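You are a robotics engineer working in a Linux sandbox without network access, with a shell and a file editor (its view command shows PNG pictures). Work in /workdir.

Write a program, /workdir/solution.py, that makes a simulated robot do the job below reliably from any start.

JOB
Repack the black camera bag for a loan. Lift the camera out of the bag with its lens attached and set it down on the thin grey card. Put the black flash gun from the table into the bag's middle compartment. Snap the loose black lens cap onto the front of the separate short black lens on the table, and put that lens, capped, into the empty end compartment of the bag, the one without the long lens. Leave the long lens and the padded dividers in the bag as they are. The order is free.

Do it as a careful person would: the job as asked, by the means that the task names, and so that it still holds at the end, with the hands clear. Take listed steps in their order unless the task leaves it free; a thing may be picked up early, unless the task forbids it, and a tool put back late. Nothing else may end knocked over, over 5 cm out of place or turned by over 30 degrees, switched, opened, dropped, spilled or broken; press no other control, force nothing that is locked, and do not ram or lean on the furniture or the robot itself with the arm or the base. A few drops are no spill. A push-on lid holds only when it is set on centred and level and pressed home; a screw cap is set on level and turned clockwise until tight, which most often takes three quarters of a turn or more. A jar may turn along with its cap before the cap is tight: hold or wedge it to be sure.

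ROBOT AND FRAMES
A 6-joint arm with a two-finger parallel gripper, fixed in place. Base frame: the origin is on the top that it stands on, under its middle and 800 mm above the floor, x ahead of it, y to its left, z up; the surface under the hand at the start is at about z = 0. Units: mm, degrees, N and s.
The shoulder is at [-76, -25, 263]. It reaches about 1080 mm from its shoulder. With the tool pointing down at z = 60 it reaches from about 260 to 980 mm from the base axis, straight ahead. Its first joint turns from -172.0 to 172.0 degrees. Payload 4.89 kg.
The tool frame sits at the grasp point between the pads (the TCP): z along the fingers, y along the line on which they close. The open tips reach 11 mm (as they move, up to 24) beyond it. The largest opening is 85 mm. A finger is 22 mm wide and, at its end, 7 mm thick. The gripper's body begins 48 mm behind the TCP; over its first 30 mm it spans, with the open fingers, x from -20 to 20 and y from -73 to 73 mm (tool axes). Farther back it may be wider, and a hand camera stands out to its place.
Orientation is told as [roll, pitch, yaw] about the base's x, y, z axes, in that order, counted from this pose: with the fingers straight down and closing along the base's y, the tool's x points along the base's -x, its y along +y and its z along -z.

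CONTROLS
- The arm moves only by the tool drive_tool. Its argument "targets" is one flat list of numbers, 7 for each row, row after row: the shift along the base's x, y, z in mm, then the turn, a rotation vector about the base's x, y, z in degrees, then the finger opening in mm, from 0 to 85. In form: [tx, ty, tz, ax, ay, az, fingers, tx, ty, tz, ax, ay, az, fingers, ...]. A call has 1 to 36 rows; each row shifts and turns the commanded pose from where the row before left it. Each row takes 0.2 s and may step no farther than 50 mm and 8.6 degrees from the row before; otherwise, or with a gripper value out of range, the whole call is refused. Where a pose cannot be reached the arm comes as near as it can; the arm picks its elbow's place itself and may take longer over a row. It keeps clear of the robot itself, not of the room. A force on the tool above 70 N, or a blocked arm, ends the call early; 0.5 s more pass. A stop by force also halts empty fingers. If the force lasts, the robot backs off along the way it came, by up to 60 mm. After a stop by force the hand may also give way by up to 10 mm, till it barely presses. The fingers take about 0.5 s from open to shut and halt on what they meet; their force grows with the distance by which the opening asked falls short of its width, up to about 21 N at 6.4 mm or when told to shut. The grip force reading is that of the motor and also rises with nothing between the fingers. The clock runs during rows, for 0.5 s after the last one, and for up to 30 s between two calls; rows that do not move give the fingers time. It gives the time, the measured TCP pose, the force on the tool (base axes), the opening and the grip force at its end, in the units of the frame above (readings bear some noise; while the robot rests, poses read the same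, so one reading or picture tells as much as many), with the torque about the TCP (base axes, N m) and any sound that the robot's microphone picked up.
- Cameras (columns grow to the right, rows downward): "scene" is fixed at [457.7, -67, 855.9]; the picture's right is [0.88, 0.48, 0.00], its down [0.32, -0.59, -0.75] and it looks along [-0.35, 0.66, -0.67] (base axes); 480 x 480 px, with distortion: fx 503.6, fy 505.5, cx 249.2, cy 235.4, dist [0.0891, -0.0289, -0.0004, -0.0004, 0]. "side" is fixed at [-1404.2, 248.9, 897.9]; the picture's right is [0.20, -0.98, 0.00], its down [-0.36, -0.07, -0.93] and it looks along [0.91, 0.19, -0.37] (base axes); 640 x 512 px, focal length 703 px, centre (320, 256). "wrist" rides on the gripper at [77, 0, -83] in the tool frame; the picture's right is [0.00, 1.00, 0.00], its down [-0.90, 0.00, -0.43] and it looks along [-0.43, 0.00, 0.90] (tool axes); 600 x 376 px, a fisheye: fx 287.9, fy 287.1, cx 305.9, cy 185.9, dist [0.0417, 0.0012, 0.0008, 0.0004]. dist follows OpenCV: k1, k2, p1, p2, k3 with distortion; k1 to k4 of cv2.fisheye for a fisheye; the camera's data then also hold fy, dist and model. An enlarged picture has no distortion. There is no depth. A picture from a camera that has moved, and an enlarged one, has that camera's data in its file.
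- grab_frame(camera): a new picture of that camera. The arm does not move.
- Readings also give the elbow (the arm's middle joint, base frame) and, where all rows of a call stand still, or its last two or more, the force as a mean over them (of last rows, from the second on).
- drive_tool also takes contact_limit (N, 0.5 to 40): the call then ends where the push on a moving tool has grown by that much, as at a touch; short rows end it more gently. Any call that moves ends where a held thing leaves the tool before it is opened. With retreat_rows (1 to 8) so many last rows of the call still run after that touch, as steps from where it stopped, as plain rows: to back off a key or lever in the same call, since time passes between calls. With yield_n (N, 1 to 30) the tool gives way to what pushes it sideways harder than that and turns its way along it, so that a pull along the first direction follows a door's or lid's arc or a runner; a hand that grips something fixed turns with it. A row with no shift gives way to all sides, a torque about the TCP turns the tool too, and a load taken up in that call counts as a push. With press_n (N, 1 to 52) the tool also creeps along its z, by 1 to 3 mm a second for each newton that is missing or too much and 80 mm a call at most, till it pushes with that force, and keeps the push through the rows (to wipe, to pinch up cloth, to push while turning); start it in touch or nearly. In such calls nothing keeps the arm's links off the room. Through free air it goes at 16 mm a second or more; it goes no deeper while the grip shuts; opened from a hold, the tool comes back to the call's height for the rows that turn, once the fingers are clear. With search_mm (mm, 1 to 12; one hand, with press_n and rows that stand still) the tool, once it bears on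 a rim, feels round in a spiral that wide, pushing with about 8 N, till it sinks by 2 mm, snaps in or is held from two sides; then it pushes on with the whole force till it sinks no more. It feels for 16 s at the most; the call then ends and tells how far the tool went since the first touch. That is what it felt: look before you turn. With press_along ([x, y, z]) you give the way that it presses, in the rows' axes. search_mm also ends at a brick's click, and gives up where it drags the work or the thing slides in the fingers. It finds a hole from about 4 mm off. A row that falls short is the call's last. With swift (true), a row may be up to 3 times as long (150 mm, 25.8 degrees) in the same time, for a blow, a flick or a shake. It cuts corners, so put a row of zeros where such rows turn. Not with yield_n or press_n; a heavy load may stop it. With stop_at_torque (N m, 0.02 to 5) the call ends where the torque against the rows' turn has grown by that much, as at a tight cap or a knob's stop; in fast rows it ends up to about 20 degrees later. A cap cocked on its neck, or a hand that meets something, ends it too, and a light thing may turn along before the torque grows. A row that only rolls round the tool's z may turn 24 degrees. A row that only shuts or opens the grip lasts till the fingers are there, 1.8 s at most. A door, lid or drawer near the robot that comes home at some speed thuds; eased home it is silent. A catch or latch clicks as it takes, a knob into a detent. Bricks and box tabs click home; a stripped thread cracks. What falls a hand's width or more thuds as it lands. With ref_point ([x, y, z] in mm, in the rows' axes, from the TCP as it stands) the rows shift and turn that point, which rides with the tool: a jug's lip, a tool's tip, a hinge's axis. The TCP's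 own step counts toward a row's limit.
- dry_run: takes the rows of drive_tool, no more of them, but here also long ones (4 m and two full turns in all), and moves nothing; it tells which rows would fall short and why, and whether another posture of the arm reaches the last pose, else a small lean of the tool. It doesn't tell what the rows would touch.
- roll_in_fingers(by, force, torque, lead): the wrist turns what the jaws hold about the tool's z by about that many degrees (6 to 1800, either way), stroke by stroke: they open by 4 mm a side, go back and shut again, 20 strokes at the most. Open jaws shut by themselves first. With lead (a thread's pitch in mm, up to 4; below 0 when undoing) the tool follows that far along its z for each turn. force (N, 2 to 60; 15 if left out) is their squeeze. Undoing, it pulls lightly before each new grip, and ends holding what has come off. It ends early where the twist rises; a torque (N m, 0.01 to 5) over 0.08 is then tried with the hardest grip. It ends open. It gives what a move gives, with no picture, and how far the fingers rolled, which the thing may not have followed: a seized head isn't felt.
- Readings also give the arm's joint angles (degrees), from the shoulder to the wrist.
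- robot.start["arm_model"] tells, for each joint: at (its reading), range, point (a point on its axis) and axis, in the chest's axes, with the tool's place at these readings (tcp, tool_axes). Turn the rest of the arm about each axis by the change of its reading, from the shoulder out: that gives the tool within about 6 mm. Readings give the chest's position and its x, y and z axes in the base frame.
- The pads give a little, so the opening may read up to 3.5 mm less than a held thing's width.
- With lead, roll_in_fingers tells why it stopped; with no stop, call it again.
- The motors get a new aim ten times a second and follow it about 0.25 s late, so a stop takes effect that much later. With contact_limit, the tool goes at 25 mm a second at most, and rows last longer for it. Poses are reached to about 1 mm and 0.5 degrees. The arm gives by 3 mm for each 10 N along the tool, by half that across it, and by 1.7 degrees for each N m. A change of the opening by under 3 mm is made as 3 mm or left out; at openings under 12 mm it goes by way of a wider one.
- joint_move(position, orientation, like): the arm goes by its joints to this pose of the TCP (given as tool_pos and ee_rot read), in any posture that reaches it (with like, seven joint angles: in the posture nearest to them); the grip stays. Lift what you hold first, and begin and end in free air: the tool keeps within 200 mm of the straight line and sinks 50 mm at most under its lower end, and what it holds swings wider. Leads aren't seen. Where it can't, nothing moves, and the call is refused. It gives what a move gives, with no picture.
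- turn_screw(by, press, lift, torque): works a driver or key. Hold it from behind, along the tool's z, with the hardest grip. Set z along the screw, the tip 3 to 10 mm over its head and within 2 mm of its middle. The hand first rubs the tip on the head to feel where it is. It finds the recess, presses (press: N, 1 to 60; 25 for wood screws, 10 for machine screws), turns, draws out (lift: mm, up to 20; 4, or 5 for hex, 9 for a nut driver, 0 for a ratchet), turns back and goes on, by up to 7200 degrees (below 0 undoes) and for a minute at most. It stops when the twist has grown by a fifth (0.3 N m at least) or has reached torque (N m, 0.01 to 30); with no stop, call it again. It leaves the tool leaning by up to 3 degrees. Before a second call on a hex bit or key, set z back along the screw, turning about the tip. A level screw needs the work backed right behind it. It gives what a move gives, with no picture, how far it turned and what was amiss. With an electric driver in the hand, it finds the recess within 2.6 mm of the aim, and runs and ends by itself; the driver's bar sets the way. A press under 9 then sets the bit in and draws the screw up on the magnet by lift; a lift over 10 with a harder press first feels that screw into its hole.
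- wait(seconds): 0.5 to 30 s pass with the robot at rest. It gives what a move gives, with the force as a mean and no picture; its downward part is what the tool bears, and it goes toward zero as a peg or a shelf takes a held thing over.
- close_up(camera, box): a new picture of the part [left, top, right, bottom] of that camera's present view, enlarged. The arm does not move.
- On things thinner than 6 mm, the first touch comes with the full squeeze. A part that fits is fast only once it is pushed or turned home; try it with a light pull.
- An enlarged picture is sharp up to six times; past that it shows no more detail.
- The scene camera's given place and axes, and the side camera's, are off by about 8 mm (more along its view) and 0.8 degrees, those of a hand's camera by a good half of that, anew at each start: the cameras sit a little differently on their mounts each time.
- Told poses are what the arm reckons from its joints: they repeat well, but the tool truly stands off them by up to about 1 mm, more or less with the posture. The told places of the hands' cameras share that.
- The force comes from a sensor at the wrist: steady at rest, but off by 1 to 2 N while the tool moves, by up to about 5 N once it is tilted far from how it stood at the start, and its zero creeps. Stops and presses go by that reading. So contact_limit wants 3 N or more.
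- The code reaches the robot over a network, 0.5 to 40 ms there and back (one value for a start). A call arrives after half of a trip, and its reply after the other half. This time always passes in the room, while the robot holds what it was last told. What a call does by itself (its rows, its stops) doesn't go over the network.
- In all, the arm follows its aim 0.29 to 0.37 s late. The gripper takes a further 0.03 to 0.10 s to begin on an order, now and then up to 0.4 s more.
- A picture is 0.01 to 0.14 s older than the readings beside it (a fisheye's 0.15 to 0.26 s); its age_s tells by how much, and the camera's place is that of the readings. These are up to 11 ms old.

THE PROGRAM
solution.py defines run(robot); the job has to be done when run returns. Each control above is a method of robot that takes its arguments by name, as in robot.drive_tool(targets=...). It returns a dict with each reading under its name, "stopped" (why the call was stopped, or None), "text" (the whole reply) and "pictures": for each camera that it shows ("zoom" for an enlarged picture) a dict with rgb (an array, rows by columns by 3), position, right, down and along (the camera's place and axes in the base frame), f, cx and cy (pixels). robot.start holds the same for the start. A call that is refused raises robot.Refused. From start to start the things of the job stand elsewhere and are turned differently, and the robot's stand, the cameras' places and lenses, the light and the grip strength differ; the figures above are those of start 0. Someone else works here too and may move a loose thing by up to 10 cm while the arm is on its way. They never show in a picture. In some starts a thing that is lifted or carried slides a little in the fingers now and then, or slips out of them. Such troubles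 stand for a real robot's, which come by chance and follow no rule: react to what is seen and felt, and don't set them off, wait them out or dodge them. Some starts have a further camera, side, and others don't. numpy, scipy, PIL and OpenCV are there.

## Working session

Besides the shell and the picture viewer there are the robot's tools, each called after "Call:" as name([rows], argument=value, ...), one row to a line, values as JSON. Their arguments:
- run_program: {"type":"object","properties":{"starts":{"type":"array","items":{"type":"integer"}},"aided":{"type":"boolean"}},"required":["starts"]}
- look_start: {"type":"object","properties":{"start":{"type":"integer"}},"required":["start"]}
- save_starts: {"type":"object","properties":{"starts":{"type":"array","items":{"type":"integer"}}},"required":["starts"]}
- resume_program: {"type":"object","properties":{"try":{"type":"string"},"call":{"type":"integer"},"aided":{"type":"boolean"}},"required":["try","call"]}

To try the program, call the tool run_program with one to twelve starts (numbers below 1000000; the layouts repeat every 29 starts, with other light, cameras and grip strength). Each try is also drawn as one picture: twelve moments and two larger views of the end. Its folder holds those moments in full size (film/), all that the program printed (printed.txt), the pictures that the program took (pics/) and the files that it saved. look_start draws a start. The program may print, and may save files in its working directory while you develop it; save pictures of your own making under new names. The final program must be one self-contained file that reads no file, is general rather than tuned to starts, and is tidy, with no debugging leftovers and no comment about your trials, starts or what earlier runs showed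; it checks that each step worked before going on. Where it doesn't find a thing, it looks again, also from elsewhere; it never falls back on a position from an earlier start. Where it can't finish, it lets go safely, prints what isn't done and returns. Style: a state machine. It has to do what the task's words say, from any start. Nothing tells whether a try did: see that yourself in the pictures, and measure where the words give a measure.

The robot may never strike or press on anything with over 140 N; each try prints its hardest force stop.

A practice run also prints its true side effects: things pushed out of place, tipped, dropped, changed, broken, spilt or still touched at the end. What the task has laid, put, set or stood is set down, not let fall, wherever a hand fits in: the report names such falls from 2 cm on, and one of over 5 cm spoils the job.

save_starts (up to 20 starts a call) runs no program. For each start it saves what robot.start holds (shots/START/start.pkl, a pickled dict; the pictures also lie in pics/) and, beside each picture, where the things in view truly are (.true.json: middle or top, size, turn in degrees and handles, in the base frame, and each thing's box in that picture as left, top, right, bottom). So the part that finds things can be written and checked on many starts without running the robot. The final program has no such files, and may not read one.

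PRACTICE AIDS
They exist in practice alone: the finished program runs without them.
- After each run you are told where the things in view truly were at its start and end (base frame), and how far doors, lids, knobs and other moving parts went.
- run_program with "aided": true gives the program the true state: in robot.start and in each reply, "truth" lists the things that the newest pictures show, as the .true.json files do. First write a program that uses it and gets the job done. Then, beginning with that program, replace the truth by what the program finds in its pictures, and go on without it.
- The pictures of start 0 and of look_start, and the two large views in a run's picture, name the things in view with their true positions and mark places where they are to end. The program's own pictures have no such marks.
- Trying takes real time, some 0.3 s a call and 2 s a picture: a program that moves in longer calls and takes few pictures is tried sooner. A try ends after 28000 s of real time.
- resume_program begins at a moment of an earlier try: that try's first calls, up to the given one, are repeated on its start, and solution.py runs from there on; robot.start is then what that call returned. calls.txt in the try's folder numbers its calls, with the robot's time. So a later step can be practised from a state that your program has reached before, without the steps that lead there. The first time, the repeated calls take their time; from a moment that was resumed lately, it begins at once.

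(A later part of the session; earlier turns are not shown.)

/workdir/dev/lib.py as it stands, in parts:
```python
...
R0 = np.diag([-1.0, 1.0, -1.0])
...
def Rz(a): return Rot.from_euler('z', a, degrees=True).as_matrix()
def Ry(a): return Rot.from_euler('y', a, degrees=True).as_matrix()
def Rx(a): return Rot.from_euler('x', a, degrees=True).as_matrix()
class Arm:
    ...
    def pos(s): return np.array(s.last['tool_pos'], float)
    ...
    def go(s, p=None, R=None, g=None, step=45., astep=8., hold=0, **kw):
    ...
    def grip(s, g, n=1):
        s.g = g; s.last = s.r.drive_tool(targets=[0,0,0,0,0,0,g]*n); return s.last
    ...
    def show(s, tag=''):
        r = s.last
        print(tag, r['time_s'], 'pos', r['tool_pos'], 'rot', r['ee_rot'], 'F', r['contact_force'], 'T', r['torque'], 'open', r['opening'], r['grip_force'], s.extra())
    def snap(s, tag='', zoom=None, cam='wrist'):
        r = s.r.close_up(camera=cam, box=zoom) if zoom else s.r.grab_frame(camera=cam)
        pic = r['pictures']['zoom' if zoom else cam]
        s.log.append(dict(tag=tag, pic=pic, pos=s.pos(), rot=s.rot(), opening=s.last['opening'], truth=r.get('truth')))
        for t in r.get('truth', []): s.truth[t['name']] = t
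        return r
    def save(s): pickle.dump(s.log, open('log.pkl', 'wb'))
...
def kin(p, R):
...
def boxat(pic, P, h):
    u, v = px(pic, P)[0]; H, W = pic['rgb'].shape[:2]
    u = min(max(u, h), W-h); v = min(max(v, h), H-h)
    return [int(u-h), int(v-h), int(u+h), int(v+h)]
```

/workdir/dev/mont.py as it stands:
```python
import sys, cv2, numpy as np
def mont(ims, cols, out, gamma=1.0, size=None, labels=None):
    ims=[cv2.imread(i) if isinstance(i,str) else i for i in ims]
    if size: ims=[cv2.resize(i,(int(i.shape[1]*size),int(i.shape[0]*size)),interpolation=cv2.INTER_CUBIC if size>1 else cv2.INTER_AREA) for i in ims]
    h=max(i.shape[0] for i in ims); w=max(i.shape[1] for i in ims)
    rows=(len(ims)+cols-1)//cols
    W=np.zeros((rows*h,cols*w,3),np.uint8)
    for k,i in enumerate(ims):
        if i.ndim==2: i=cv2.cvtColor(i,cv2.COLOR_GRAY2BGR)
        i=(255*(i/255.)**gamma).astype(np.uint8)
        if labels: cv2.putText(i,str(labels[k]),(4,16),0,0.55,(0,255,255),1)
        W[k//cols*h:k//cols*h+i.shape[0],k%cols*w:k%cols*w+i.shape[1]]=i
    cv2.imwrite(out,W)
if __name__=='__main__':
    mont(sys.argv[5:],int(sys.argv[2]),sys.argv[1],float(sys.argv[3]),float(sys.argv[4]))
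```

View /workdir/pics/m.png

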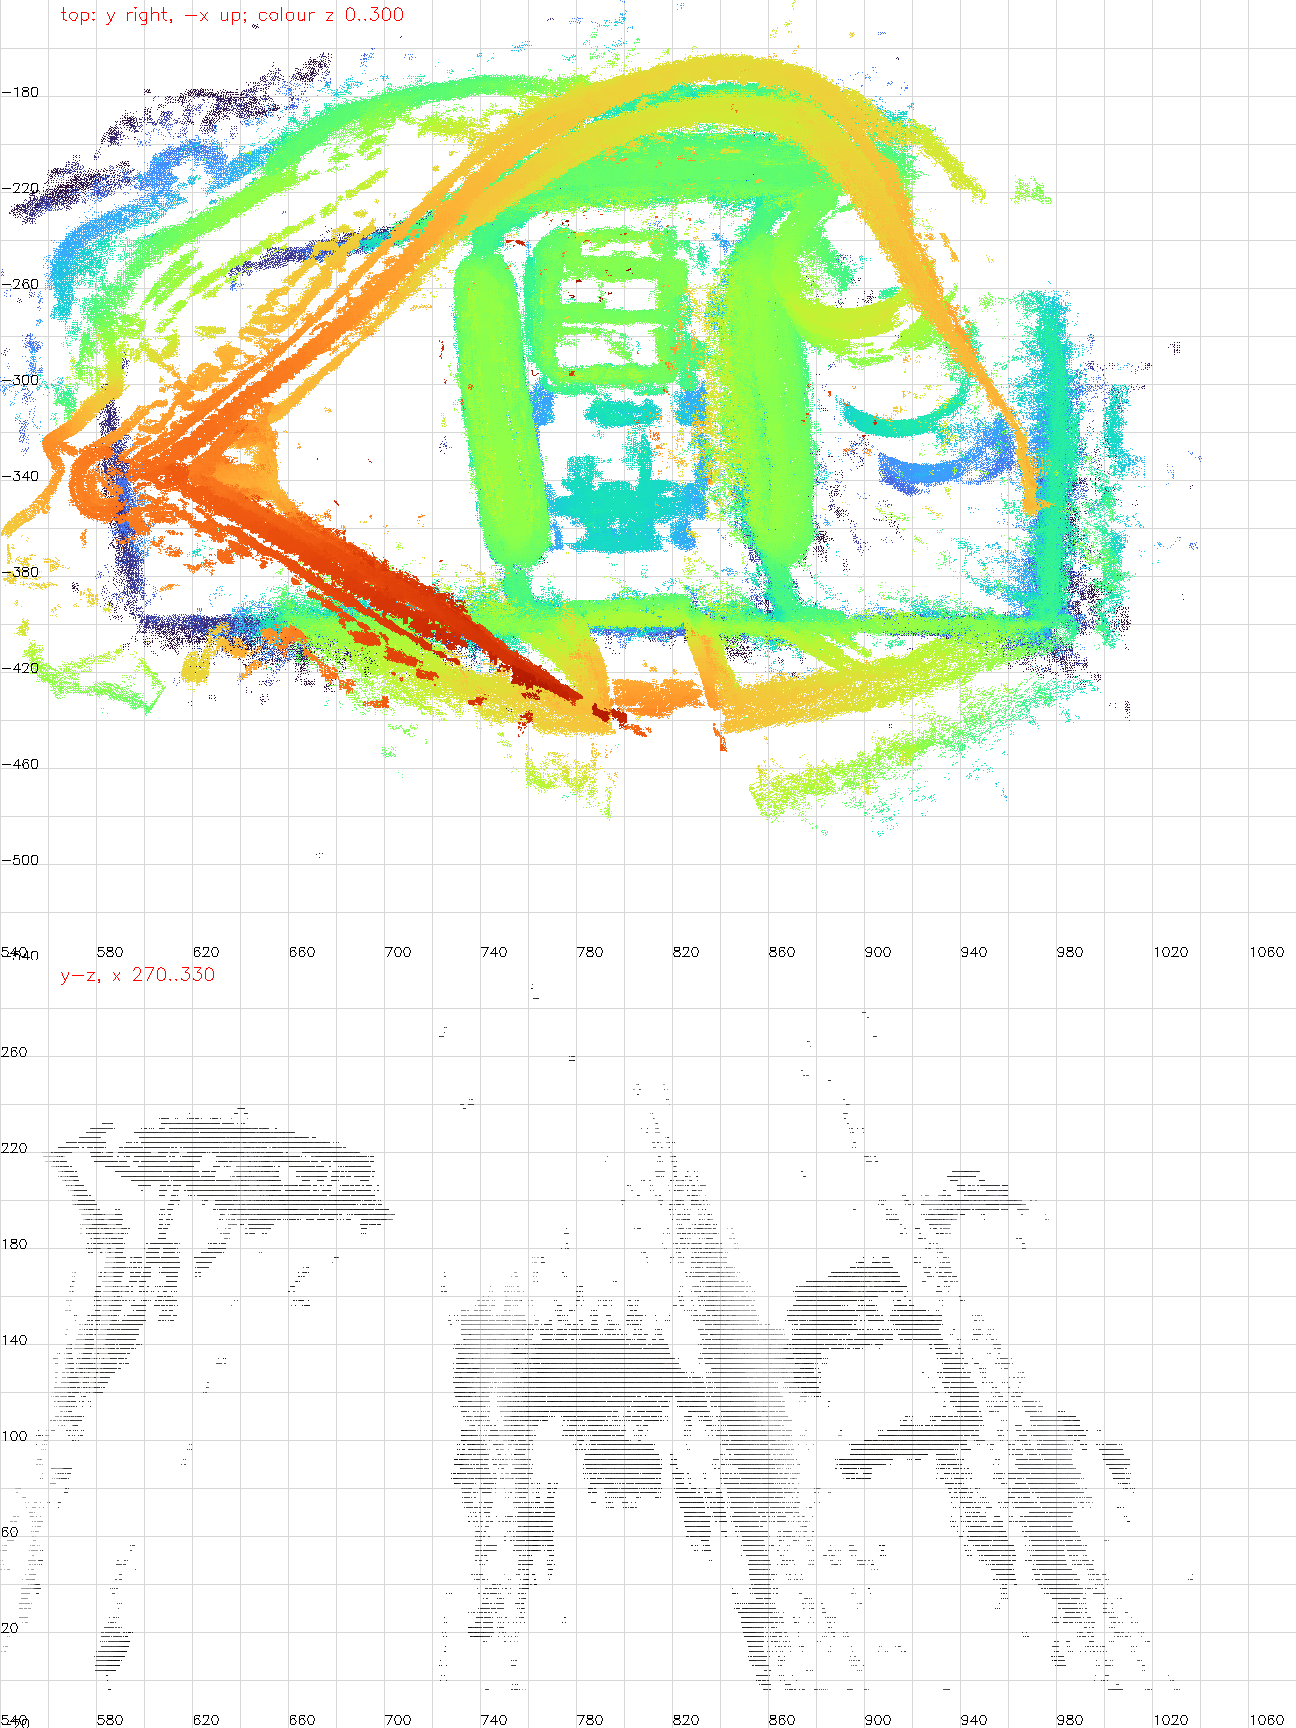

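View /workdir/pics/m2.png

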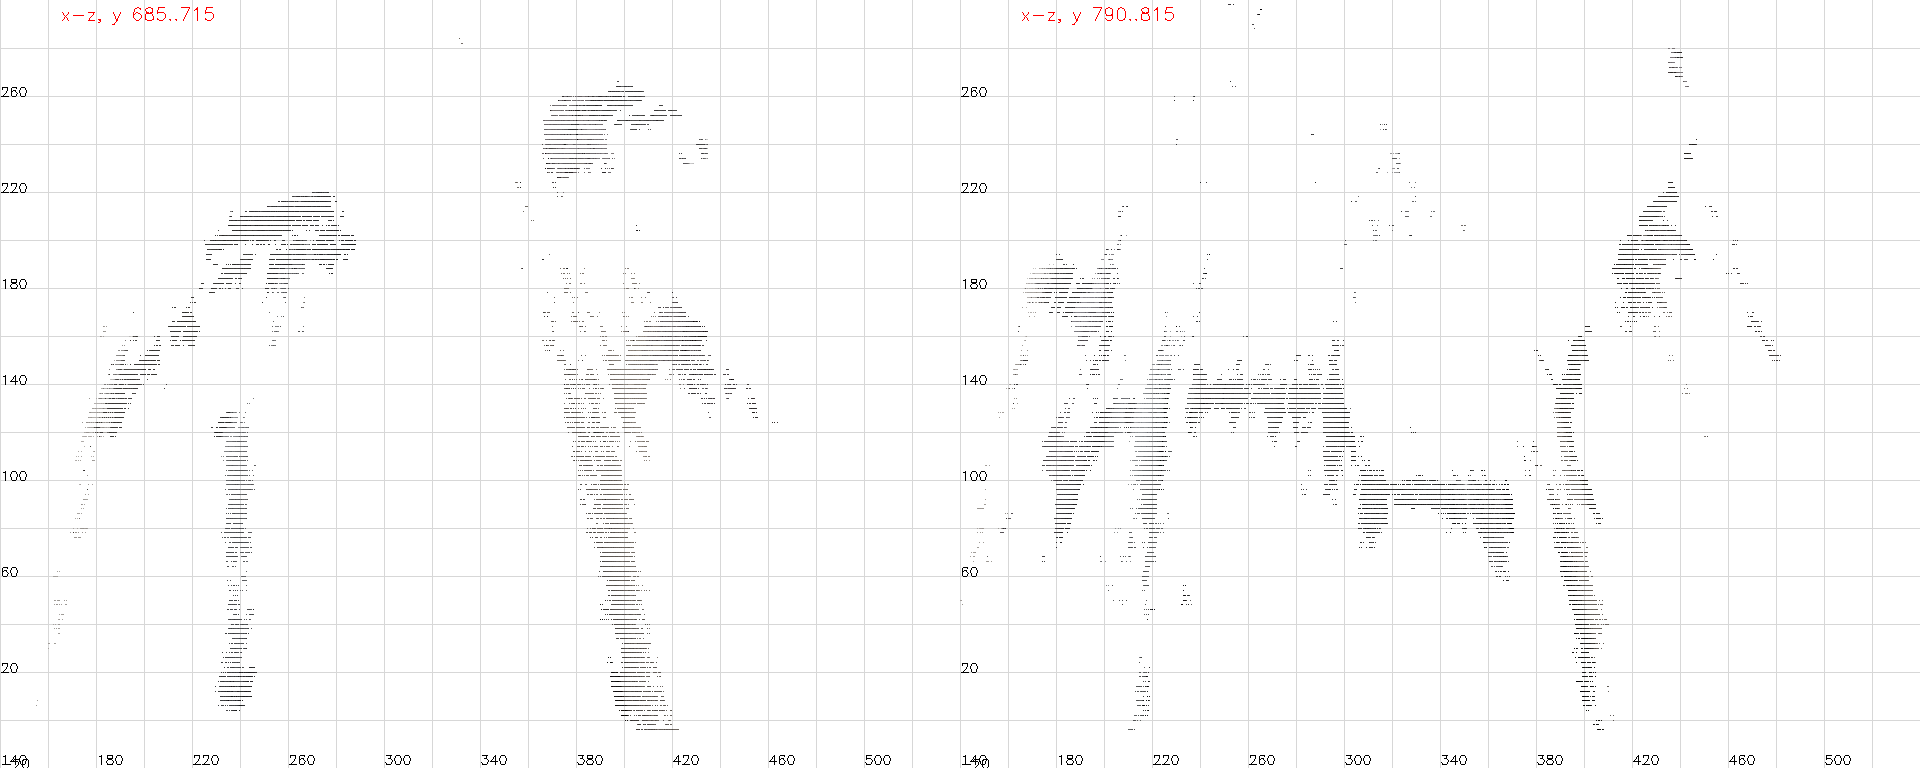

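```bash
cd /workdir && cat > dev/e4.py <<'EOF'
def run(robot):
    a = Arm(robot)
    R = Rz(-90) @ R0
    a.go([150, 600, 400], Rz(-45) @ R0); a.go([270, 760, 330], R); a.go([271, 803, 270], R, g=78)
    a.go([271, 803, 175], R, hold=2); a.show('above'); a.snap('above')
    for z in (160, 150, 145, 140, 135, 130):
        r = a.go([271, 803, z], R, contact_limit=6, hold=2); a.show('down')
        if r['stopped']: break
    a.snap('down'); a.snap('down', boxat(robot.start['pictures']['scene'], [300,780,140], 70), 'scene')
    a.grip(0, 2); a.show('grip'); a.snap('grip')
    p = a.pos()
    for z in (10, 30, 60, 100, 140):
        r = a.go(p+[0,0,z], R, step=15, hold=3); a.show('up')
    a.snap('up')
    a.go([250, 770, p[2]+215], R, step=20, hold=2); a.show('top')
    a.go([52, 722, p[2]+215], Rz(-90) @ R0, step=25, hold=2); a.show('over card')
    side = robot.start['pictures']['side']
    a.snap('held', boxat(side, a.pos()-[0,0,40], 50), 'side')
    a.go([52, 740, p[2]+10], Rz(-90) @ R0, step=25, hold=2); a.show('near')
    a.go([52, 740, p[2]-25], contact_limit=4, hold=2); a.show('touch')
    a.snap('touch', boxat(side, a.pos()-[0,0,40], 50), 'side')
    a.grip(85, 2); a.show('open')
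    a.go(a.pos()+[0,0,60], step=15, hold=3); a.show('open')
    a.snap('left', boxat(side, [52,740,70], 50), 'side'); a.snap('left', boxat(robot.start['pictures']['scene'], [52,740,70], 60), 'scene')
    print(a.truth['reflex camera'])
    R = Rz(0) @ R0
    a.go([52, 740, 330]); a.go([305, 760, 320], R, g=38); a.go([305, 803, 260], R); a.go([305, 803, 170], R, hold=2); a.snap('mid')
    for z in (140, 125, 115, 110, 105, 100, 95, 90, 85):
        r = a.go([305, 803, z], R, contact_limit=8, hold=2); a.show('probe')
        if r['stopped'] or np.linalg.norm(r['contact_force']) > 12: break
    a.snap('mid')
    a.go([305, 803, 260], R); a.snap('end')
    a.save()
    for k in ('reflex camera','right padded divider','left padded divider','middle bag compartment','long zoom lens'): print(a.truth.get(k))
EOF
cat dev/lib.py dev/e4.py > solution.py
```

```text
(no output)
```

Call:
run_program(starts=[0], aided=true)

```text
start 0: the program ran to its end; ended at 56 s after 44 calls; force stops 0; side effects: none; picture: runs/006_start0/film.png
truly, at the start (base frame, mm): reflex camera middle [267.0, 805.0, 74.0], turned -139.0 degrees; grey card middle [52.0, 722.0, 1.0], turned 179.0 degrees; flash gun middle [2.0, 917.0, 30.0], turned -56.0 degrees; fixed telephoto lens middle [261.0, 385.0, 42.0], turned 111.0 degrees
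truly, at the end (base frame, mm): reflex camera middle [48.0, 741.0, 64.0], turned -173.0 degrees; grey card middle [52.0, 722.0, 1.0], turned 179.0 degrees; flash gun middle [2.0, 917.0, 30.0], turned -56.0 degrees; middle bag compartment top [310.0, 811.0, 12.0], turned -90.0 degrees; fixed telephoto lens middle [261.0, 385.0, 42.0], turned 111.0 degrees; right bag compartment top [328.0, 667.0, 12.0], turned -90.0 degrees; camera bag middle [335.0, 819.0, 138.0]; tablet strap middle [422.0, 813.0, 196.0], its own corners [[389.0, 824.0, 128.0], [393.0, 779.0, 128.0], [449.0, 801.0, 259.0], [460.0, 842.0, 269.0]], 54% lying open; right padded divider middle [324.0, 758.0, 78.0], turned -90.0 degrees; left padded divider middle [320.0, 871.0, 78.0], turned -90.0 degrees; zoom sleeve middle [274.0, 912.0, 104.0], slid to -0.2 (shut 0.0, open -30.0); right divider tab middle [239.0, 752.0, 76.0], turned to -0.1 degrees (shut -70.0, open 70.0); long zoom lens middle [284.0, 917.0, 88.0], turned -85.0 degrees; right divider front hook tape middle [226.0, 755.0, 76.0], turned to 0.1 degrees (shut -25.0, open 25.0); left divider tab middle [233.0, 868.0, 76.0], turned to -2.7 degrees (shut -70.0, open 70.0); zip pull middle [416.0, 641.0, 205.0], turned -70.0 degrees
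truly, parts that move: card door turns from 0 (shut) to 120 (open) degrees: -0 at the start, -0 to -0 on the way, -0 at the end; focus ring turns from 0 (shut) to 150 (open) degrees: 0 at the start, 0 to 0 on the way, 0 at the end; left divider tab turns from -70 (shut) to 70 (open) degrees: -1.3 at the start, -2.7 to -1.3 on the way, -2.7 at the end; zoom sleeve slides from 0 (shut) to -30 (open) mm: -0 at the start, -0.2 to -0 on the way, -0.2 at the end; camera power switch turns from 0 (shut) to 35 (open) degrees: 0 at the start, 0 to 0 on the way, 0 at the end; shutter button slides from 0 (shut) to 2 (open) mm: -0 at the start, -0 to -0 on the way, -0 at the end; mode dial turns from 0 (shut) to 180 (open) degrees: 0 at the start, 0 to 0 on the way, 0 at the end; right divider tab turns from -70 (shut) to 70 (open) degrees: 0 at the start, -1.3 to 0.8 on the way, -0.1 at the end
ked; the commanded pose now lies on the row's line, as far along as the tool got []
touch 36.1 pos [51.4, 740.0, 121.0] rot [0.2, 0.0, -90.3] F [-0.2, -0.3, -5.4] T [0.15, 0.01, 0.0] open 64.8 20.6 ["stopped in row 1: the force on the tool changed by as much as was asked; the commanded pose now lies on the row's line, as far along as the tool got"]
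open 37.4 pos [51.4, 740.0, 121.1] rot [0.2, 0.0, -90.3] F [-0.3, -0.3, -0.4] T [0.03, -0.07, -0.01] open 84.8 0.0 ['mean force: [-0.33, -0.31, -1.26]']
open 39.4 pos [51.5, 739.5, 181.1] rot [0.2, 0.0, -90.3] F [0.1, 0.1, -0.8] T [-0.01, 0.0, -0.03] open 84.8 0.1 ['mean force: [-0.16, -0.22, -0.57]']
{'name': 'reflex camera', 'centre': [48.0, 741.0, 64.0], 'size': [123.0, 84.0, 70.0], 'yaw': -173.0, 'tilt': 90, 'foot_top_z': [2.0, 125.0]}
probe 48.9 pos [305.1, 803.4, 139.8] rot [0.0, -0.2, 0.0] F [0.2, -0.3, 0.3] T [0.04, 0.02, -0.01] open 38.1 0.1 ['mean force: [0.11, -0.23, 0.1]']
probe 50.5 pos [305.1, 803.2, 124.9] rot [-0.3, 0.2, 0.0] F [0.2, -0.5, 0.0] T [0.08, 0.01, 0.01] open 38.1 0.0 ['mean force: [0.01, -0.4, 0.17]']
probe 52.0 pos [305.0, 803.0, 115.4] rot [0.4, 0.0, -0.1] F [0.1, -0.6, 0.4] T [0.07, 0.01, 0.0] open 38.1 0.0 ['mean force: [-0.09, -0.38, 0.1]']
probe 53.2 pos [304.8, 802.8, 113.8] rot [-0.5, -0.5, 0.3] F [-1.6, -0.7, 6.8] T [-0.28, -0.15, -0.08] open 38.9 1.4 ['mean force: [-1.64, -0.95, 6.7]']
STOP stopped in row 2: the force on the tool changed by as much as was asked; the commanded pose now lies on the row's line, as far along as the tool got []
probe 54.4 pos [305.0, 802.9, 113.6] rot [-0.8, -0.3, 0.1] F [-0.3, 0.1, 2.3] T [-0.12, -0.09, -0.03] open 38.1 0.7 ["stopped in row 2: the force on the tool changed by as much as was asked; the commanded pose now lies on the row's line, as far along as the tool got"]
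{'name': 'reflex camera', 'centre': [48.0, 741.0, 64.0], 'size': [123.0, 84.0, 70.0], 'yaw': -173.0, 'tilt': 90, 'foot_top_z': [2.0, 125.0]}
{'name': 'right padded divider', 'centre': [324.0, 758.0, 78.0], 'size': [49.0, 128.0, 152.0], 'yaw': -90.0, 'tilt': 90, 'foot_top_z': [14.0, 142.0]}
{'name': 'left padded divider', 'centre': [320.0, 871.0, 78.0], 'size': [43.0, 128.0, 160.0], 'yaw': -90.0, 'tilt': 90, 'foot_top_z': [13.0, 142.0]}
{'name': 'middle bag compartment', 'top': [310.0, 811.0, 12.0], 'size': [88.0, 164.0], 'yaw': -90.0}
{'name': 'long zoom lens', 'centre': [284.0, 917.0, 88.0], 'size': [70.0, 70.0, 156.0], 'yaw': -85.0, 'tilt': 34, 'foot_top_z': [-3.0, 179.0]}
```

```bash
cd /workdir; cut -c1-210 runs/006_start0/printed.txt | head -22; cat > dev/ml.py <<'EOF'
import sys,pickle; sys.path.insert(0,'/workdir/dev')
from mont import mont
L=pickle.load(open(sys.argv[1]+'/log.pkl','rb'))
idx=[int(i) for i in sys.argv[4:]] or range(len(L))
mont([L[i]['pic']['rgb'][...,::-1].copy() for i in idx],int(sys.argv[2]),'/workdir/pics/m.png',0.55,float(sys.argv[3]),[f"{i} {L[i]['tag']}" for i in idx])
EOF
python3 dev/ml.py runs/006_start0 3 0.85
```

```text
above 8.7 pos [271.7, 803.0, 174.8] rot [-0.3, 0.2, -90.3] F [-0.3, -0.4, 0.0] T [0.06, -0.05, -0.01] open 78.0 0.1 ['mean force: [-0.03, 0.22, -0.18]']
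down 10.3 pos [270.9, 802.8, 160.4] rot [0.0, -0.2, -89.8] F [0.2, -0.1, 0.1] T [0.0, 0.01, 0.02] open 78.0 0.0 ['mean force: [-0.03, -0.04, 0.19]']
down 11.8 pos [271.1, 802.9, 149.7] rot [0.0, -0.2, -89.8] F [-0.5, 0.1, 0.1] T [-0.01, -0.07, 0.03] open 78.0 0.1 ['mean force: [-0.12, -0.17, 0.14]']
down 13.0 pos [270.5, 803.5, 145.0] rot [0.0, 0.4, -90.2] F [-0.4, -0.2, 0.3] T [0.03, -0.06, 0.01] open 78.0 0.2 ['mean force: [-0.25, -0.13, 0.0]']
down 14.3 pos [271.1, 802.6, 140.1] rot [0.3, -0.1, -90.2] F [-0.2, -0.2, 0.0] T [0.02, -0.04, -0.01] open 78.0 0.1 ['mean force: [-0.14, -0.1, 0.06]']
down 15.5 pos [270.5, 803.5, 134.7] rot [-0.2, -0.3, -89.7] F [-0.1, -0.2, 0.7] T [0.04, -0.02, 0.0] open 78.0 0.0 ['mean force: [0.06, -0.16, 0.45]']
down 16.8 pos [271.8, 803.0, 130.8] rot [0.0, 0.4, -90.2] F [-0.1, 0.1, 0.1] T [-0.03, -0.03, 0.0] open 78.0 0.1 ['mean force: [-0.11, -0.02, 0.25]']
grip 18.1 pos [271.5, 802.9, 130.9] rot [0.0, 0.4, -90.2] F [-1.1, -0.2, 2.2] T [-0.13, -0.12, -0.03] open 64.8 20.9 ['mean force: [-0.75, -0.58, 1.42]']
up 19.5 pos [271.6, 802.7, 140.1] rot [-0.4, 0.0, -90.0] F [-0.6, 1.8, -7.5] T [0.17, 0.11, 0.1] open 64.8 21.4 ['mean force: [-0.46, 1.24, -7.94]']
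up 21.2 pos [271.5, 803.2, 161.2] rot [0.2, -0.1, -89.9] F [-0.3, 0.5, -7.9] T [0.14, 0.04, 0.03] open 64.8 21.2 ['mean force: [-0.31, 0.85, -7.91]']
up 22.8 pos [272.0, 803.1, 190.9] rot [0.1, 0.1, -89.8] F [-0.7, 1.3, -7.6] T [0.19, 0.07, 0.07] open 64.8 20.9 ['mean force: [-0.55, 1.13, -7.77]']
up 24.7 pos [271.3, 802.4, 230.7] rot [0.3, -0.4, -90.3] F [0.1, -0.3, -7.5] T [0.09, 0.06, 0.0] open 64.8 20.1 ['mean force: [-0.05, -0.4, -7.09]']
up 26.5 pos [271.1, 802.7, 271.1] rot [-0.1, 0.1, -90.3] F [-0.4, -0.4, -8.0] T [0.09, 0.01, 0.0] open 64.8 20.6 ['mean force: [-0.25, -0.41, -7.53]']
top 28.6 pos [250.2, 770.1, 346.0] rot [-0.2, 0.1, -89.8] F [0.0, 0.4, -7.5] T [-0.03, 0.05, 0.0] open 64.8 20.3 ['mean force: [-0.16, -0.3, -7.41]']
over card 31.4 pos [52.6, 723.0, 346.0] rot [-0.2, 0.2, -89.8] F [0.1, -0.3, -7.3] T [0.07, 0.09, -0.02] open 64.8 20.9 ['mean force: [-0.27, -0.3, -7.17]']
near 34.3 pos [51.2, 740.0, 140.4] rot [0.2, -0.1, -90.3] F [-0.5, -0.2, -6.8] T [0.07, -0.02, 0.0] open 64.8 20.8 ['mean force: [-0.15, -0.12, -7.12]']
STOP stopped in row 1: the force on the tool changed by as much as was asked; the commanded pose now lies on the row's line, as far along as the tool got []
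touch 36.1 pos [51.4, 740.0, 121.0] rot [0.2, 0.0, -90.3] F [-0.2, -0.3, -5.4] T [0.15, 0.01, 0.0] open 64.8 20.6 ["stopped in row 1: the force on the tool changed by as much as was asked; the commanded pose no
open 37.4 pos [51.4, 740.0, 121.1] rot [0.2, 0.0, -90.3] F [-0.3, -0.3, -0.4] T [0.03, -0.07, -0.01] open 84.8 0.0 ['mean force: [-0.33, -0.31, -1.26]']
open 39.4 pos [51.5, 739.5, 181.1] rot [0.2, 0.0, -90.3] F [0.1, 0.1, -0.8] T [-0.01, 0.0, -0.03] open 84.8 0.1 ['mean force: [-0.16, -0.22, -0.57]']
{'name': 'reflex camera', 'centre': [48.0, 741.0, 64.0], 'size': [123.0, 84.0, 70.0], 'yaw': -173.0, 'tilt': 90, 'foot_top_z': [2.0, 125.0]}
probe 48.9 pos [305.1, 803.4, 139.8] rot [0.0, -0.2, 0.0] F [0.2, -0.3, 0.3] T [0.04, 0.02, -0.01] open 38.1 0.1 ['mean force: [0.11, -0.23, 0.1]']
```

View /workdir/pics/m.png

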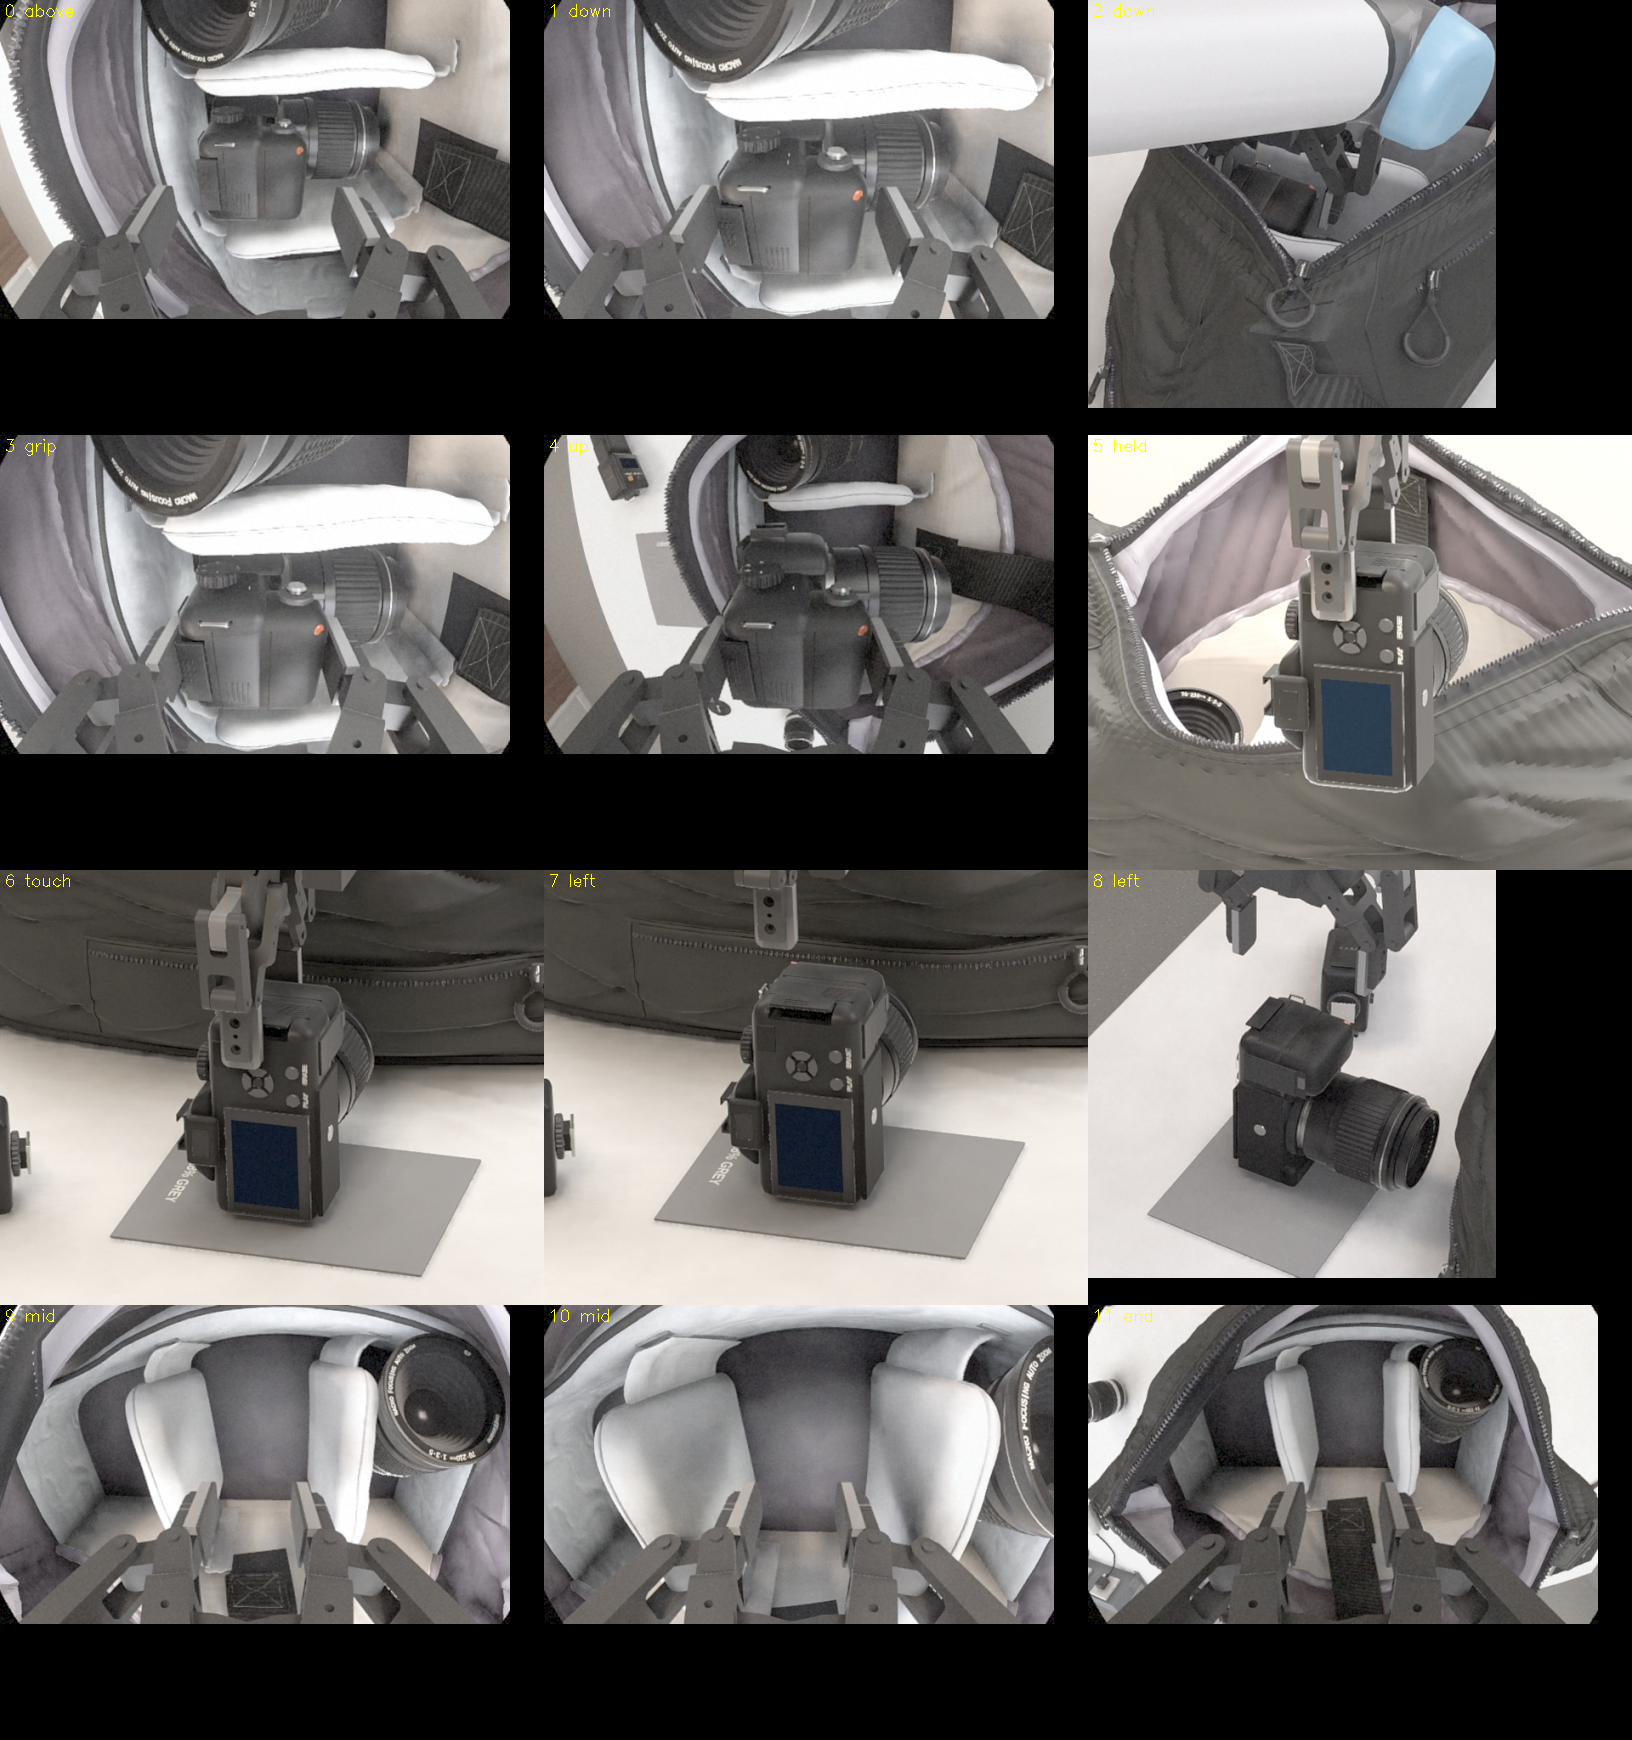

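```bash
cd /workdir; cat > dev/geo.py <<'EOF'
import sys; sys.path.insert(0,'/workdir/dev')
from lib import *
import os
from scipy.spatial import cKDTree
def cloud():
    if os.path.exists('/workdir/dev/cloud3.npy'): return np.load('/workdir/dev/cloud3.npy')
    C=np.load('/workdir/dev/cloud2.npy')
    vox=np.floor(C[:,:3]/3).astype(np.int64); key=(vox[:,0]*1000+vox[:,1])*1000+vox[:,2]+10
    u=np.unique(key*32+C[:,6].astype(np.int64))//32; k,n=np.unique(u,return_counts=True); k=k[n>=5]
    P=np.c_[k//1000000,(k//1000)%1000,k%1000-10]*3+1.5
    inner=(P[:,0]>228)&(P[:,0]<385)&(P[:,1]>728)&(P[:,1]<866)
    P=P[~(inner&(P[:,2]>143)&~((P[:,0]<245)&(P[:,1]<745)))]
    inner=(P[:,0]>228)&(P[:,0]<385)&(P[:,1]>720)&(P[:,1]<880)&(P[:,2]<150)
    P=P[~inner&(P[:,2]>20)]
    np.save('/workdir/dev/cloud3.npy',P); return P
def dividers():
    out=[]
    for a,b,r in (((252,739),(368,753),11.5),((248,857),(368,863),13)):
        for t in np.linspace(0,1,40):
            c=np.array(a)*(1-t)+np.array(b)*t
            for z in range(14,131,4): out+= [[c[0],c[1]-r,z],[c[0],c[1]+r,z]]
            for th in np.linspace(0,np.pi,9): out.append([c[0],c[1]+r*np.cos(th),130+12*np.sin(th)])
    return np.array(out)
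def seg2(Q,a,b):
    a=np.array(a);d=np.array(b)-a; t=((Q-a)@d/(d@d)).clip(0,1); return np.linalg.norm(Q-a-t[:,None]*d,axis=1)
def ext(d2,x,h):
    dx=abs(x)-h; return np.hypot(np.maximum(d2,0),np.maximum(dx,0))+np.minimum(np.maximum(d2,dx),0)
def box(Q,lo,hi):
    d=np.maximum(np.array(lo)-Q,Q-np.array(hi)); return np.linalg.norm(np.maximum(d,0),axis=1)+np.minimum(d.max(1),0)
def tipext(w): return 11+math.sqrt(57.5**2-(w/2-5.7)**2)-44
def hand(Q,w):
    "Q in tool frame -> dict of distances"
    e=tipext(w); Y=np.c_[abs(Q[:,1]),Q[:,2]]; piv=np.array([w/2+25.5,e-51]); o=np.array([30.6,-83.5]); d=np.linalg.norm(piv-o); a=(31.7**2-47.7**2+d*d)/(2*d); u=(piv-o)/d
    dr=o+a*u+math.sqrt(31.7**2-a*a)*np.array([u[1],-u[0]]); j=[w/2+7.5,e-44.5]
    S=np.c_[Q[:,0],Y]
    Cq=(Q-[82,0,-97])@np.array([[.9,0,-.43],[0,1,0],[.43,0,.9]])
    return dict(finger=box(S,[-11,w/2,e-42],[11,w/2+13,e]),coupler=ext(np.minimum(seg2(Y,piv,dr),seg2(Y,piv,j))-5.5,Q[:,0],13),driver=ext(seg2(Y,o,dr)-7,Q[:,0],6),
        spring=ext(seg2(Y,j,[13.2,-77.5])-6,Q[:,0],19.5),palm=box(Q,[-18,-42,-102],[18,42,-52]),body=ext(np.hypot(Q[:,0],Q[:,1])-38,Q[:,2]+200,100),
        box=box(Q,[-54,-16,-121],[-30,16,-83]),cam=np.minimum(box(Cq,[-13]*3,[13]*3),seg2(Q,[36,0,-122],[72,0,-104])-6))
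def armcaps(p,R):
    a=R[:,2]; W=p-242*a; w=W[:2]-[60,0]; t=math.atan2(w[1],w[0])-math.asin(134/np.linalg.norm(w))
    u=np.array([math.cos(t),math.sin(t),0]); n=np.array([-u[1],u[0],0]); z5=np.cross(n,a); z5/=np.linalg.norm(z5)
    P=W+100*z5; F=P-127*n; S=np.array([60,0,263])+7*n; d=F-S; D=min(np.linalg.norm(d),816.9); d/=np.linalg.norm(d)
    x=(425**2-392**2+D*D)/(2*D); E=S+x*d+math.sqrt(425**2-x*x)*np.cross(d,n)
    return dict(w3=(W+50*a,W-20*a,42),w2=(W,P+20*z5,42),w1=(P,F-22*n,44),fore=(F,E,42))
def clear(P,p,R,w):
    p=np.array(p,float); d=hand((P-p)@R,w)
    for k,(a,b,r) in armcaps(p,R).items(): d[k]=seg2(P,a,b)-r
    return {k:round(float(v.min()),1) for k,v in d.items()}
EOF
cat > dev/t5.py <<'EOF'
from geo import *
P=np.vstack([cloud(),dividers()]); print(len(P))
def worst(d,n=3): return sorted(d.items(),key=lambda kv:kv[1])[:n]
print('camera grasp',worst(clear(P,[271,803,131],Rz(-90)@R0,78)), worst(clear(P,[271,808,133],Rz(-90)@R0,74)))
print('probe',worst(clear(P,[305,803,114],R0,38)))
for y0 in (917,967):
    for lam in (0,10,15,20,25,30,35,45):
        h=np.array([-.36,.93,0]); R=Rz(111)@Ry(-lam)@R0
        tip=np.array([2,y0,44])-3*h; p=tip-23*R[:,2]; Pb=P+[0,y0-917,0]
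        print(y0,lam,np.round(kin(p,R)),np.round(kin(p+[0,0,60],R))[0],worst(clear(Pb,p,R,60),2))
print('lens')
for tipz in (62,72,80):
  for lam in (0,10,15,20,25,30):
    best=[]
    for x in range(305,341,5):
      for y in (690,695,700):
        for yaw in (-110,-100,-90,-80,-70):
            R=Rz(yaw)@Ry(-lam)@R0; p=np.array([x,y,tipz])-19*R[:,2]
            Pn=P[(abs(P[:,0]-320)<110)&(abs(P[:,1]-730)<130)][::2]
            d=clear(Pn,p,R,70); best.append((min(d.values()),x,y,yaw,worst(d,2)))
    print(tipz,lam,max(best))
EOF
cd dev; time python3 t5.py
```

```text
29238
camera grasp [('finger', -5.5), ('coupler', -3.5), ('spring', 4.2)] [('finger', -5.5), ('coupler', 1.5), ('spring', 5.2)]
probe [('coupler', -1.1), ('finger', 11.3), ('spring', 11.3)]
917 0 [ 10.  85. -26.] 4.0 [('w1', 79.5), ('fore', 89.2)]
917 10 [ 54.  84. -27.] 49.0 [('w1', 56.9), ('fore', 69.2)]
917 15 [ 74.  83. -27.] 70.0 [('w1', 43.9), ('fore', 57.1)]
917 20 [ 93.  82. -27.] 91.0 [('w1', 34.0), ('fore', 47.2)]
917 25 [111.  82. -27.] 110.0 [('w1', 24.6), ('fore', 38.4)]
917 30 [126.  81. -27.] 127.0 [('w1', 17.7), ('fore', 33.4)]
917 35 [140.  80. -26.] 142.0 [('w1', 10.6), ('fore', 26.2)]
917 45 [159.  79. -24.] 165.0 [('w1', -14.3), ('fore', 0.5)]
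967 0 [-41.  85. -26.] -46.0 [('w1', 79.5), ('fore', 89.0)]
967 10 [  3.  84. -26.] -1.0 [('w1', 56.7), ('fore', 68.8)]
967 15 [ 23.  84. -27.] 20.0 [('w1', 43.4), ('fore', 56.5)]
967 20 [ 43.  83. -27.] 40.0 [('w1', 33.2), ('fore', 46.3)]
967 25 [ 60.  82. -27.] 59.0 [('w1', 23.4), ('fore', 37.3)]
967 30 [ 76.  81. -26.] 76.0 [('w1', 16.1), ('fore', 32.0)]
967 35 [ 89.  81. -25.] 91.0 [('w1', 8.9), ('fore', 24.8)]
967 45 [109.  79. -23.] 114.0 [('w1', -15.9), ('fore', -1.3)]
lens
62 0 (-3.6, 330, 700, -90, [('coupler', -3.6), ('box', -3.5)])
62 10 (2.1, 325, 695, -70, [('palm', 2.1), ('spring', 2.4)])
62 15 (0.7, 330, 690, -70, [('coupler', 0.7), ('palm', 0.8)])
62 20 (-1.3, 325, 690, -80, [('spring', -1.3), ('palm', -0.8)])
62 25 (-6.0, 340, 690, -80, [('palm', -6.0), ('spring', -5.5)])
62 30 (-13.3, 340, 690, -80, [('palm', -13.3), ('spring', -5.9)])
72 0 (-7.3, 330, 700, -100, [('box', -7.3), ('coupler', -5.2)])
72 10 (2.7, 325, 695, -70, [('spring', 2.7), ('driver', 3.1)])
72 15 (2.6, 325, 690, -70, [('spring', 2.6), ('palm', 3.1)])
72 20 (-0.3, 310, 690, -80, [('coupler', -0.3), ('spring', -0.1)])
72 25 (-3.7, 335, 690, -80, [('coupler', -3.7), ('spring', -3.5)])
72 30 (-8.2, 340, 690, -80, [('palm', -8.2), ('spring', -5.8)])
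80 0 (-6.8, 315, 700, -70, [('box', -6.8), ('palm', -3.1)])
80 10 (-0.2, 325, 695, -80, [('coupler', -0.2), ('driver', 1.1)])
80 15 (0.6, 325, 690, -70, [('palm', 0.6), ('spring', 3.4)])
80 20 (0.2, 325, 690, -80, [('coupler', 0.2), ('driver', 0.4)])
80 25 (-1.7, 325, 690, -80, [('spring', -1.7), ('coupler', 0.2)])
80 30 (-4.7, 335, 690, -90, [('spring', -4.7), ('palm', -4.6)])
real	0m14.817s
user	0m14.638s
sys	0m0.269s
```

```bash
cd /workdir/dev; cat > t6.py <<'EOF'
from geo import *
from scipy.optimize import minimize
P=np.vstack([cloud(),dividers()]); P=P[(abs(P[:,0]-320)<130)&(abs(P[:,1]-740)<150)]
def worst(d,n=3): return sorted(d.items(),key=lambda kv:kv[1])[:n]
def ev(x,tipz,lam,zb,dl=0,w=66,roll=0):
    # x: lens foot x,y, yaw
    R=Rz(x[2])@Rx(roll)@Ry(-lam-dl)@R0; ax=Rz(x[2])@Rx(roll)@Ry(-dl)@np.array([0,0,1.]); foot=np.array([x[0],x[1],zb])
    p=foot+ax*(tipz-12)-19*R[:,2]
    d={k:float(v.min()) for k,v in hand((P-p)@R,w).items()}
    h=(P-foot)@ax; r=np.linalg.norm(P-foot-h[:,None]*ax,axis=1); d['lens']=float(ext(r-31,h-44,44).min())
    return {k:round(v,1) for k,v in d.items()},p,R
def soft(d): v=np.array(list(d.values())); return -np.log(np.exp(-v/1.5).sum())*1.5
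if __name__=='__main__':
  for tipz in (62,70,78):
    for lam in (8,12,16,20):
        s=min((minimize(lambda x:-soft(ev(x,tipz,lam,12)[0]),x0,method='Nelder-Mead',options=dict(initial_simplex=np.vstack([x0,x0+np.diag([8,-6,10])]),maxfev=90)) for x0 in (np.array([325,695,-70.]),np.array([325,690,-100.]),np.array([325,690,-55.]))),key=lambda s:s.fun)
        print(tipz,lam,s.x.round(),round(-s.fun,1),worst(ev(s.x,tipz,lam,12)[0],4))
  tipz,lam=70,14; x0=np.array([325,693,-70.,0])
  for zb in range(22,240,15):
    f=lambda x:-min(12,soft(ev(x,tipz,lam,zb,x[3],61)[0]))+.004*((x-x0)**2).sum()
    s=minimize(f,x0,method='Nelder-Mead',options=dict(initial_simplex=np.vstack([x0,x0+np.diag([5,5,6,4])]),maxfev=150)); x0=s.x
    d,p,R=ev(s.x,tipz,lam,zb,s.x[3],61); print(zb,s.x.round(),worst(d),p.round(),round(kin(p+[0,50,0],R)[0]))
EOF
time python3 t6.py
```

```text
62 8 [323. 698. -72.] 0.3 [('coupler', 2.5), ('driver', 2.9), ('body', 2.9), ('palm', 3.0)]
62 12 [325. 691. -69.] 0.6 [('coupler', 2.5), ('palm', 2.6), ('body', 3.2), ('spring', 3.4)]
62 16 [318. 688. -76.] 0.8 [('box', 2.2), ('coupler', 2.5), ('palm', 3.9), ('spring', 4.0)]
62 20 [318. 682. -76.] 1.0 [('box', 2.3), ('coupler', 3.3), ('palm', 3.6), ('spring', 4.0)]
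70 8 [323. 697. -76.] 0.6 [('coupler', 2.4), ('box', 2.8), ('driver', 3.3), ('body', 3.5)]
70 12 [324. 692. -71.] 1.2 [('body', 3.3), ('driver', 3.4), ('palm', 3.6), ('spring', 4.3)]
70 16 [325. 687. -70.] 2.1 [('driver', 4.3), ('palm', 4.3), ('body', 4.3), ('spring', 5.0)]
70 20 [327. 680. -70.] 3.0 [('driver', 5.1), ('body', 5.1), ('palm', 5.6), ('box', 6.2)]
78 8 [327. 698. -78.] -0.2 [('coupler', 0.5), ('palm', 2.6), ('box', 3.0), ('driver', 4.4)]
78 12 [324. 695. -75.] 1.2 [('palm', 3.0), ('coupler', 3.2), ('driver', 4.0), ('spring', 4.3)]
78 16 [327. 689. -72.] 1.6 [('palm', 3.0), ('coupler', 3.6), ('driver', 4.3), ('spring', 5.1)]
78 20 [329. 684. -70.] 1.6 [('palm', 2.9), ('coupler', 3.8), ('driver', 4.0), ('spring', 4.9)]
22 [326. 691. -73.   1.] [('palm', 3.3), ('coupler', 3.8), ('spring', 4.7)] [324. 697.  98.] 79
37 [331. 693. -69.  -3.] [('palm', -2.0), ('driver', -1.6), ('box', -1.5)] [331. 694. 114.] 93
52 [334. 693. -63.   1.] [('driver', -2.5), ('coupler', -1.2), ('palm', -0.4)] [331. 698. 128.] 77
67 [344. 695. -68.   9.] [('coupler', -0.7), ('lens', 2.8), ('driver', 6.2)] [338. 710. 142.] 32
82 [346. 693. -73.  13.] [('lens', 3.1), ('coupler', 4.7), ('finger', 5.2)] [340. 713. 155.] 5
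97 [341. 690. -76.  14.] [('coupler', 5.8), ('lens', 6.8), ('finger', 9.9)] [335. 713. 170.] -4
112 [334. 681. -85.  23.] [('lens', 12.6), ('finger', 14.8), ('coupler', 14.8)] [331. 715. 181.] -52
127 [333. 684. -86.  26.] [('lens', 13.0), ('finger', 13.3), ('coupler', 16.2)] [331. 722. 193.] -75
142 [332. 686. -87.  29.] [('finger', 13.4), ('lens', 13.5), ('coupler', 14.2)] [330. 727. 207.] -93
157 [330. 688. -86.  31.] [('lens', 12.6), ('coupler', 14.7), ('finger', 14.8)] [327. 731. 220.] -105
172 [329. 695. -86.  32.] [('lens', 12.1), ('finger', 19.4), ('coupler', 22.1)] [326. 739. 235.] -119
187 [328. 704. -86.  33.] [('lens', 12.0), ('finger', 20.5), ('coupler', 34.7)] [325. 749. 249.] -134
202 [328. 704. -86.  33.] [('lens', 14.2), ('finger', 19.8), ('coupler', 40.5)] [325. 749. 264.] -137
217 [328. 704. -86.  33.] [('lens', 14.7), ('finger', 23.2), ('coupler', 47.1)] [325. 749. 279.] -141
232 [328. 704. -86.  33.] [('lens', 12.3), ('finger', 29.2), ('coupler', 54.7)] [325. 749. 294.] -145
real	1m30.097s
user	1m15.963s
sys	0m14.215s
```

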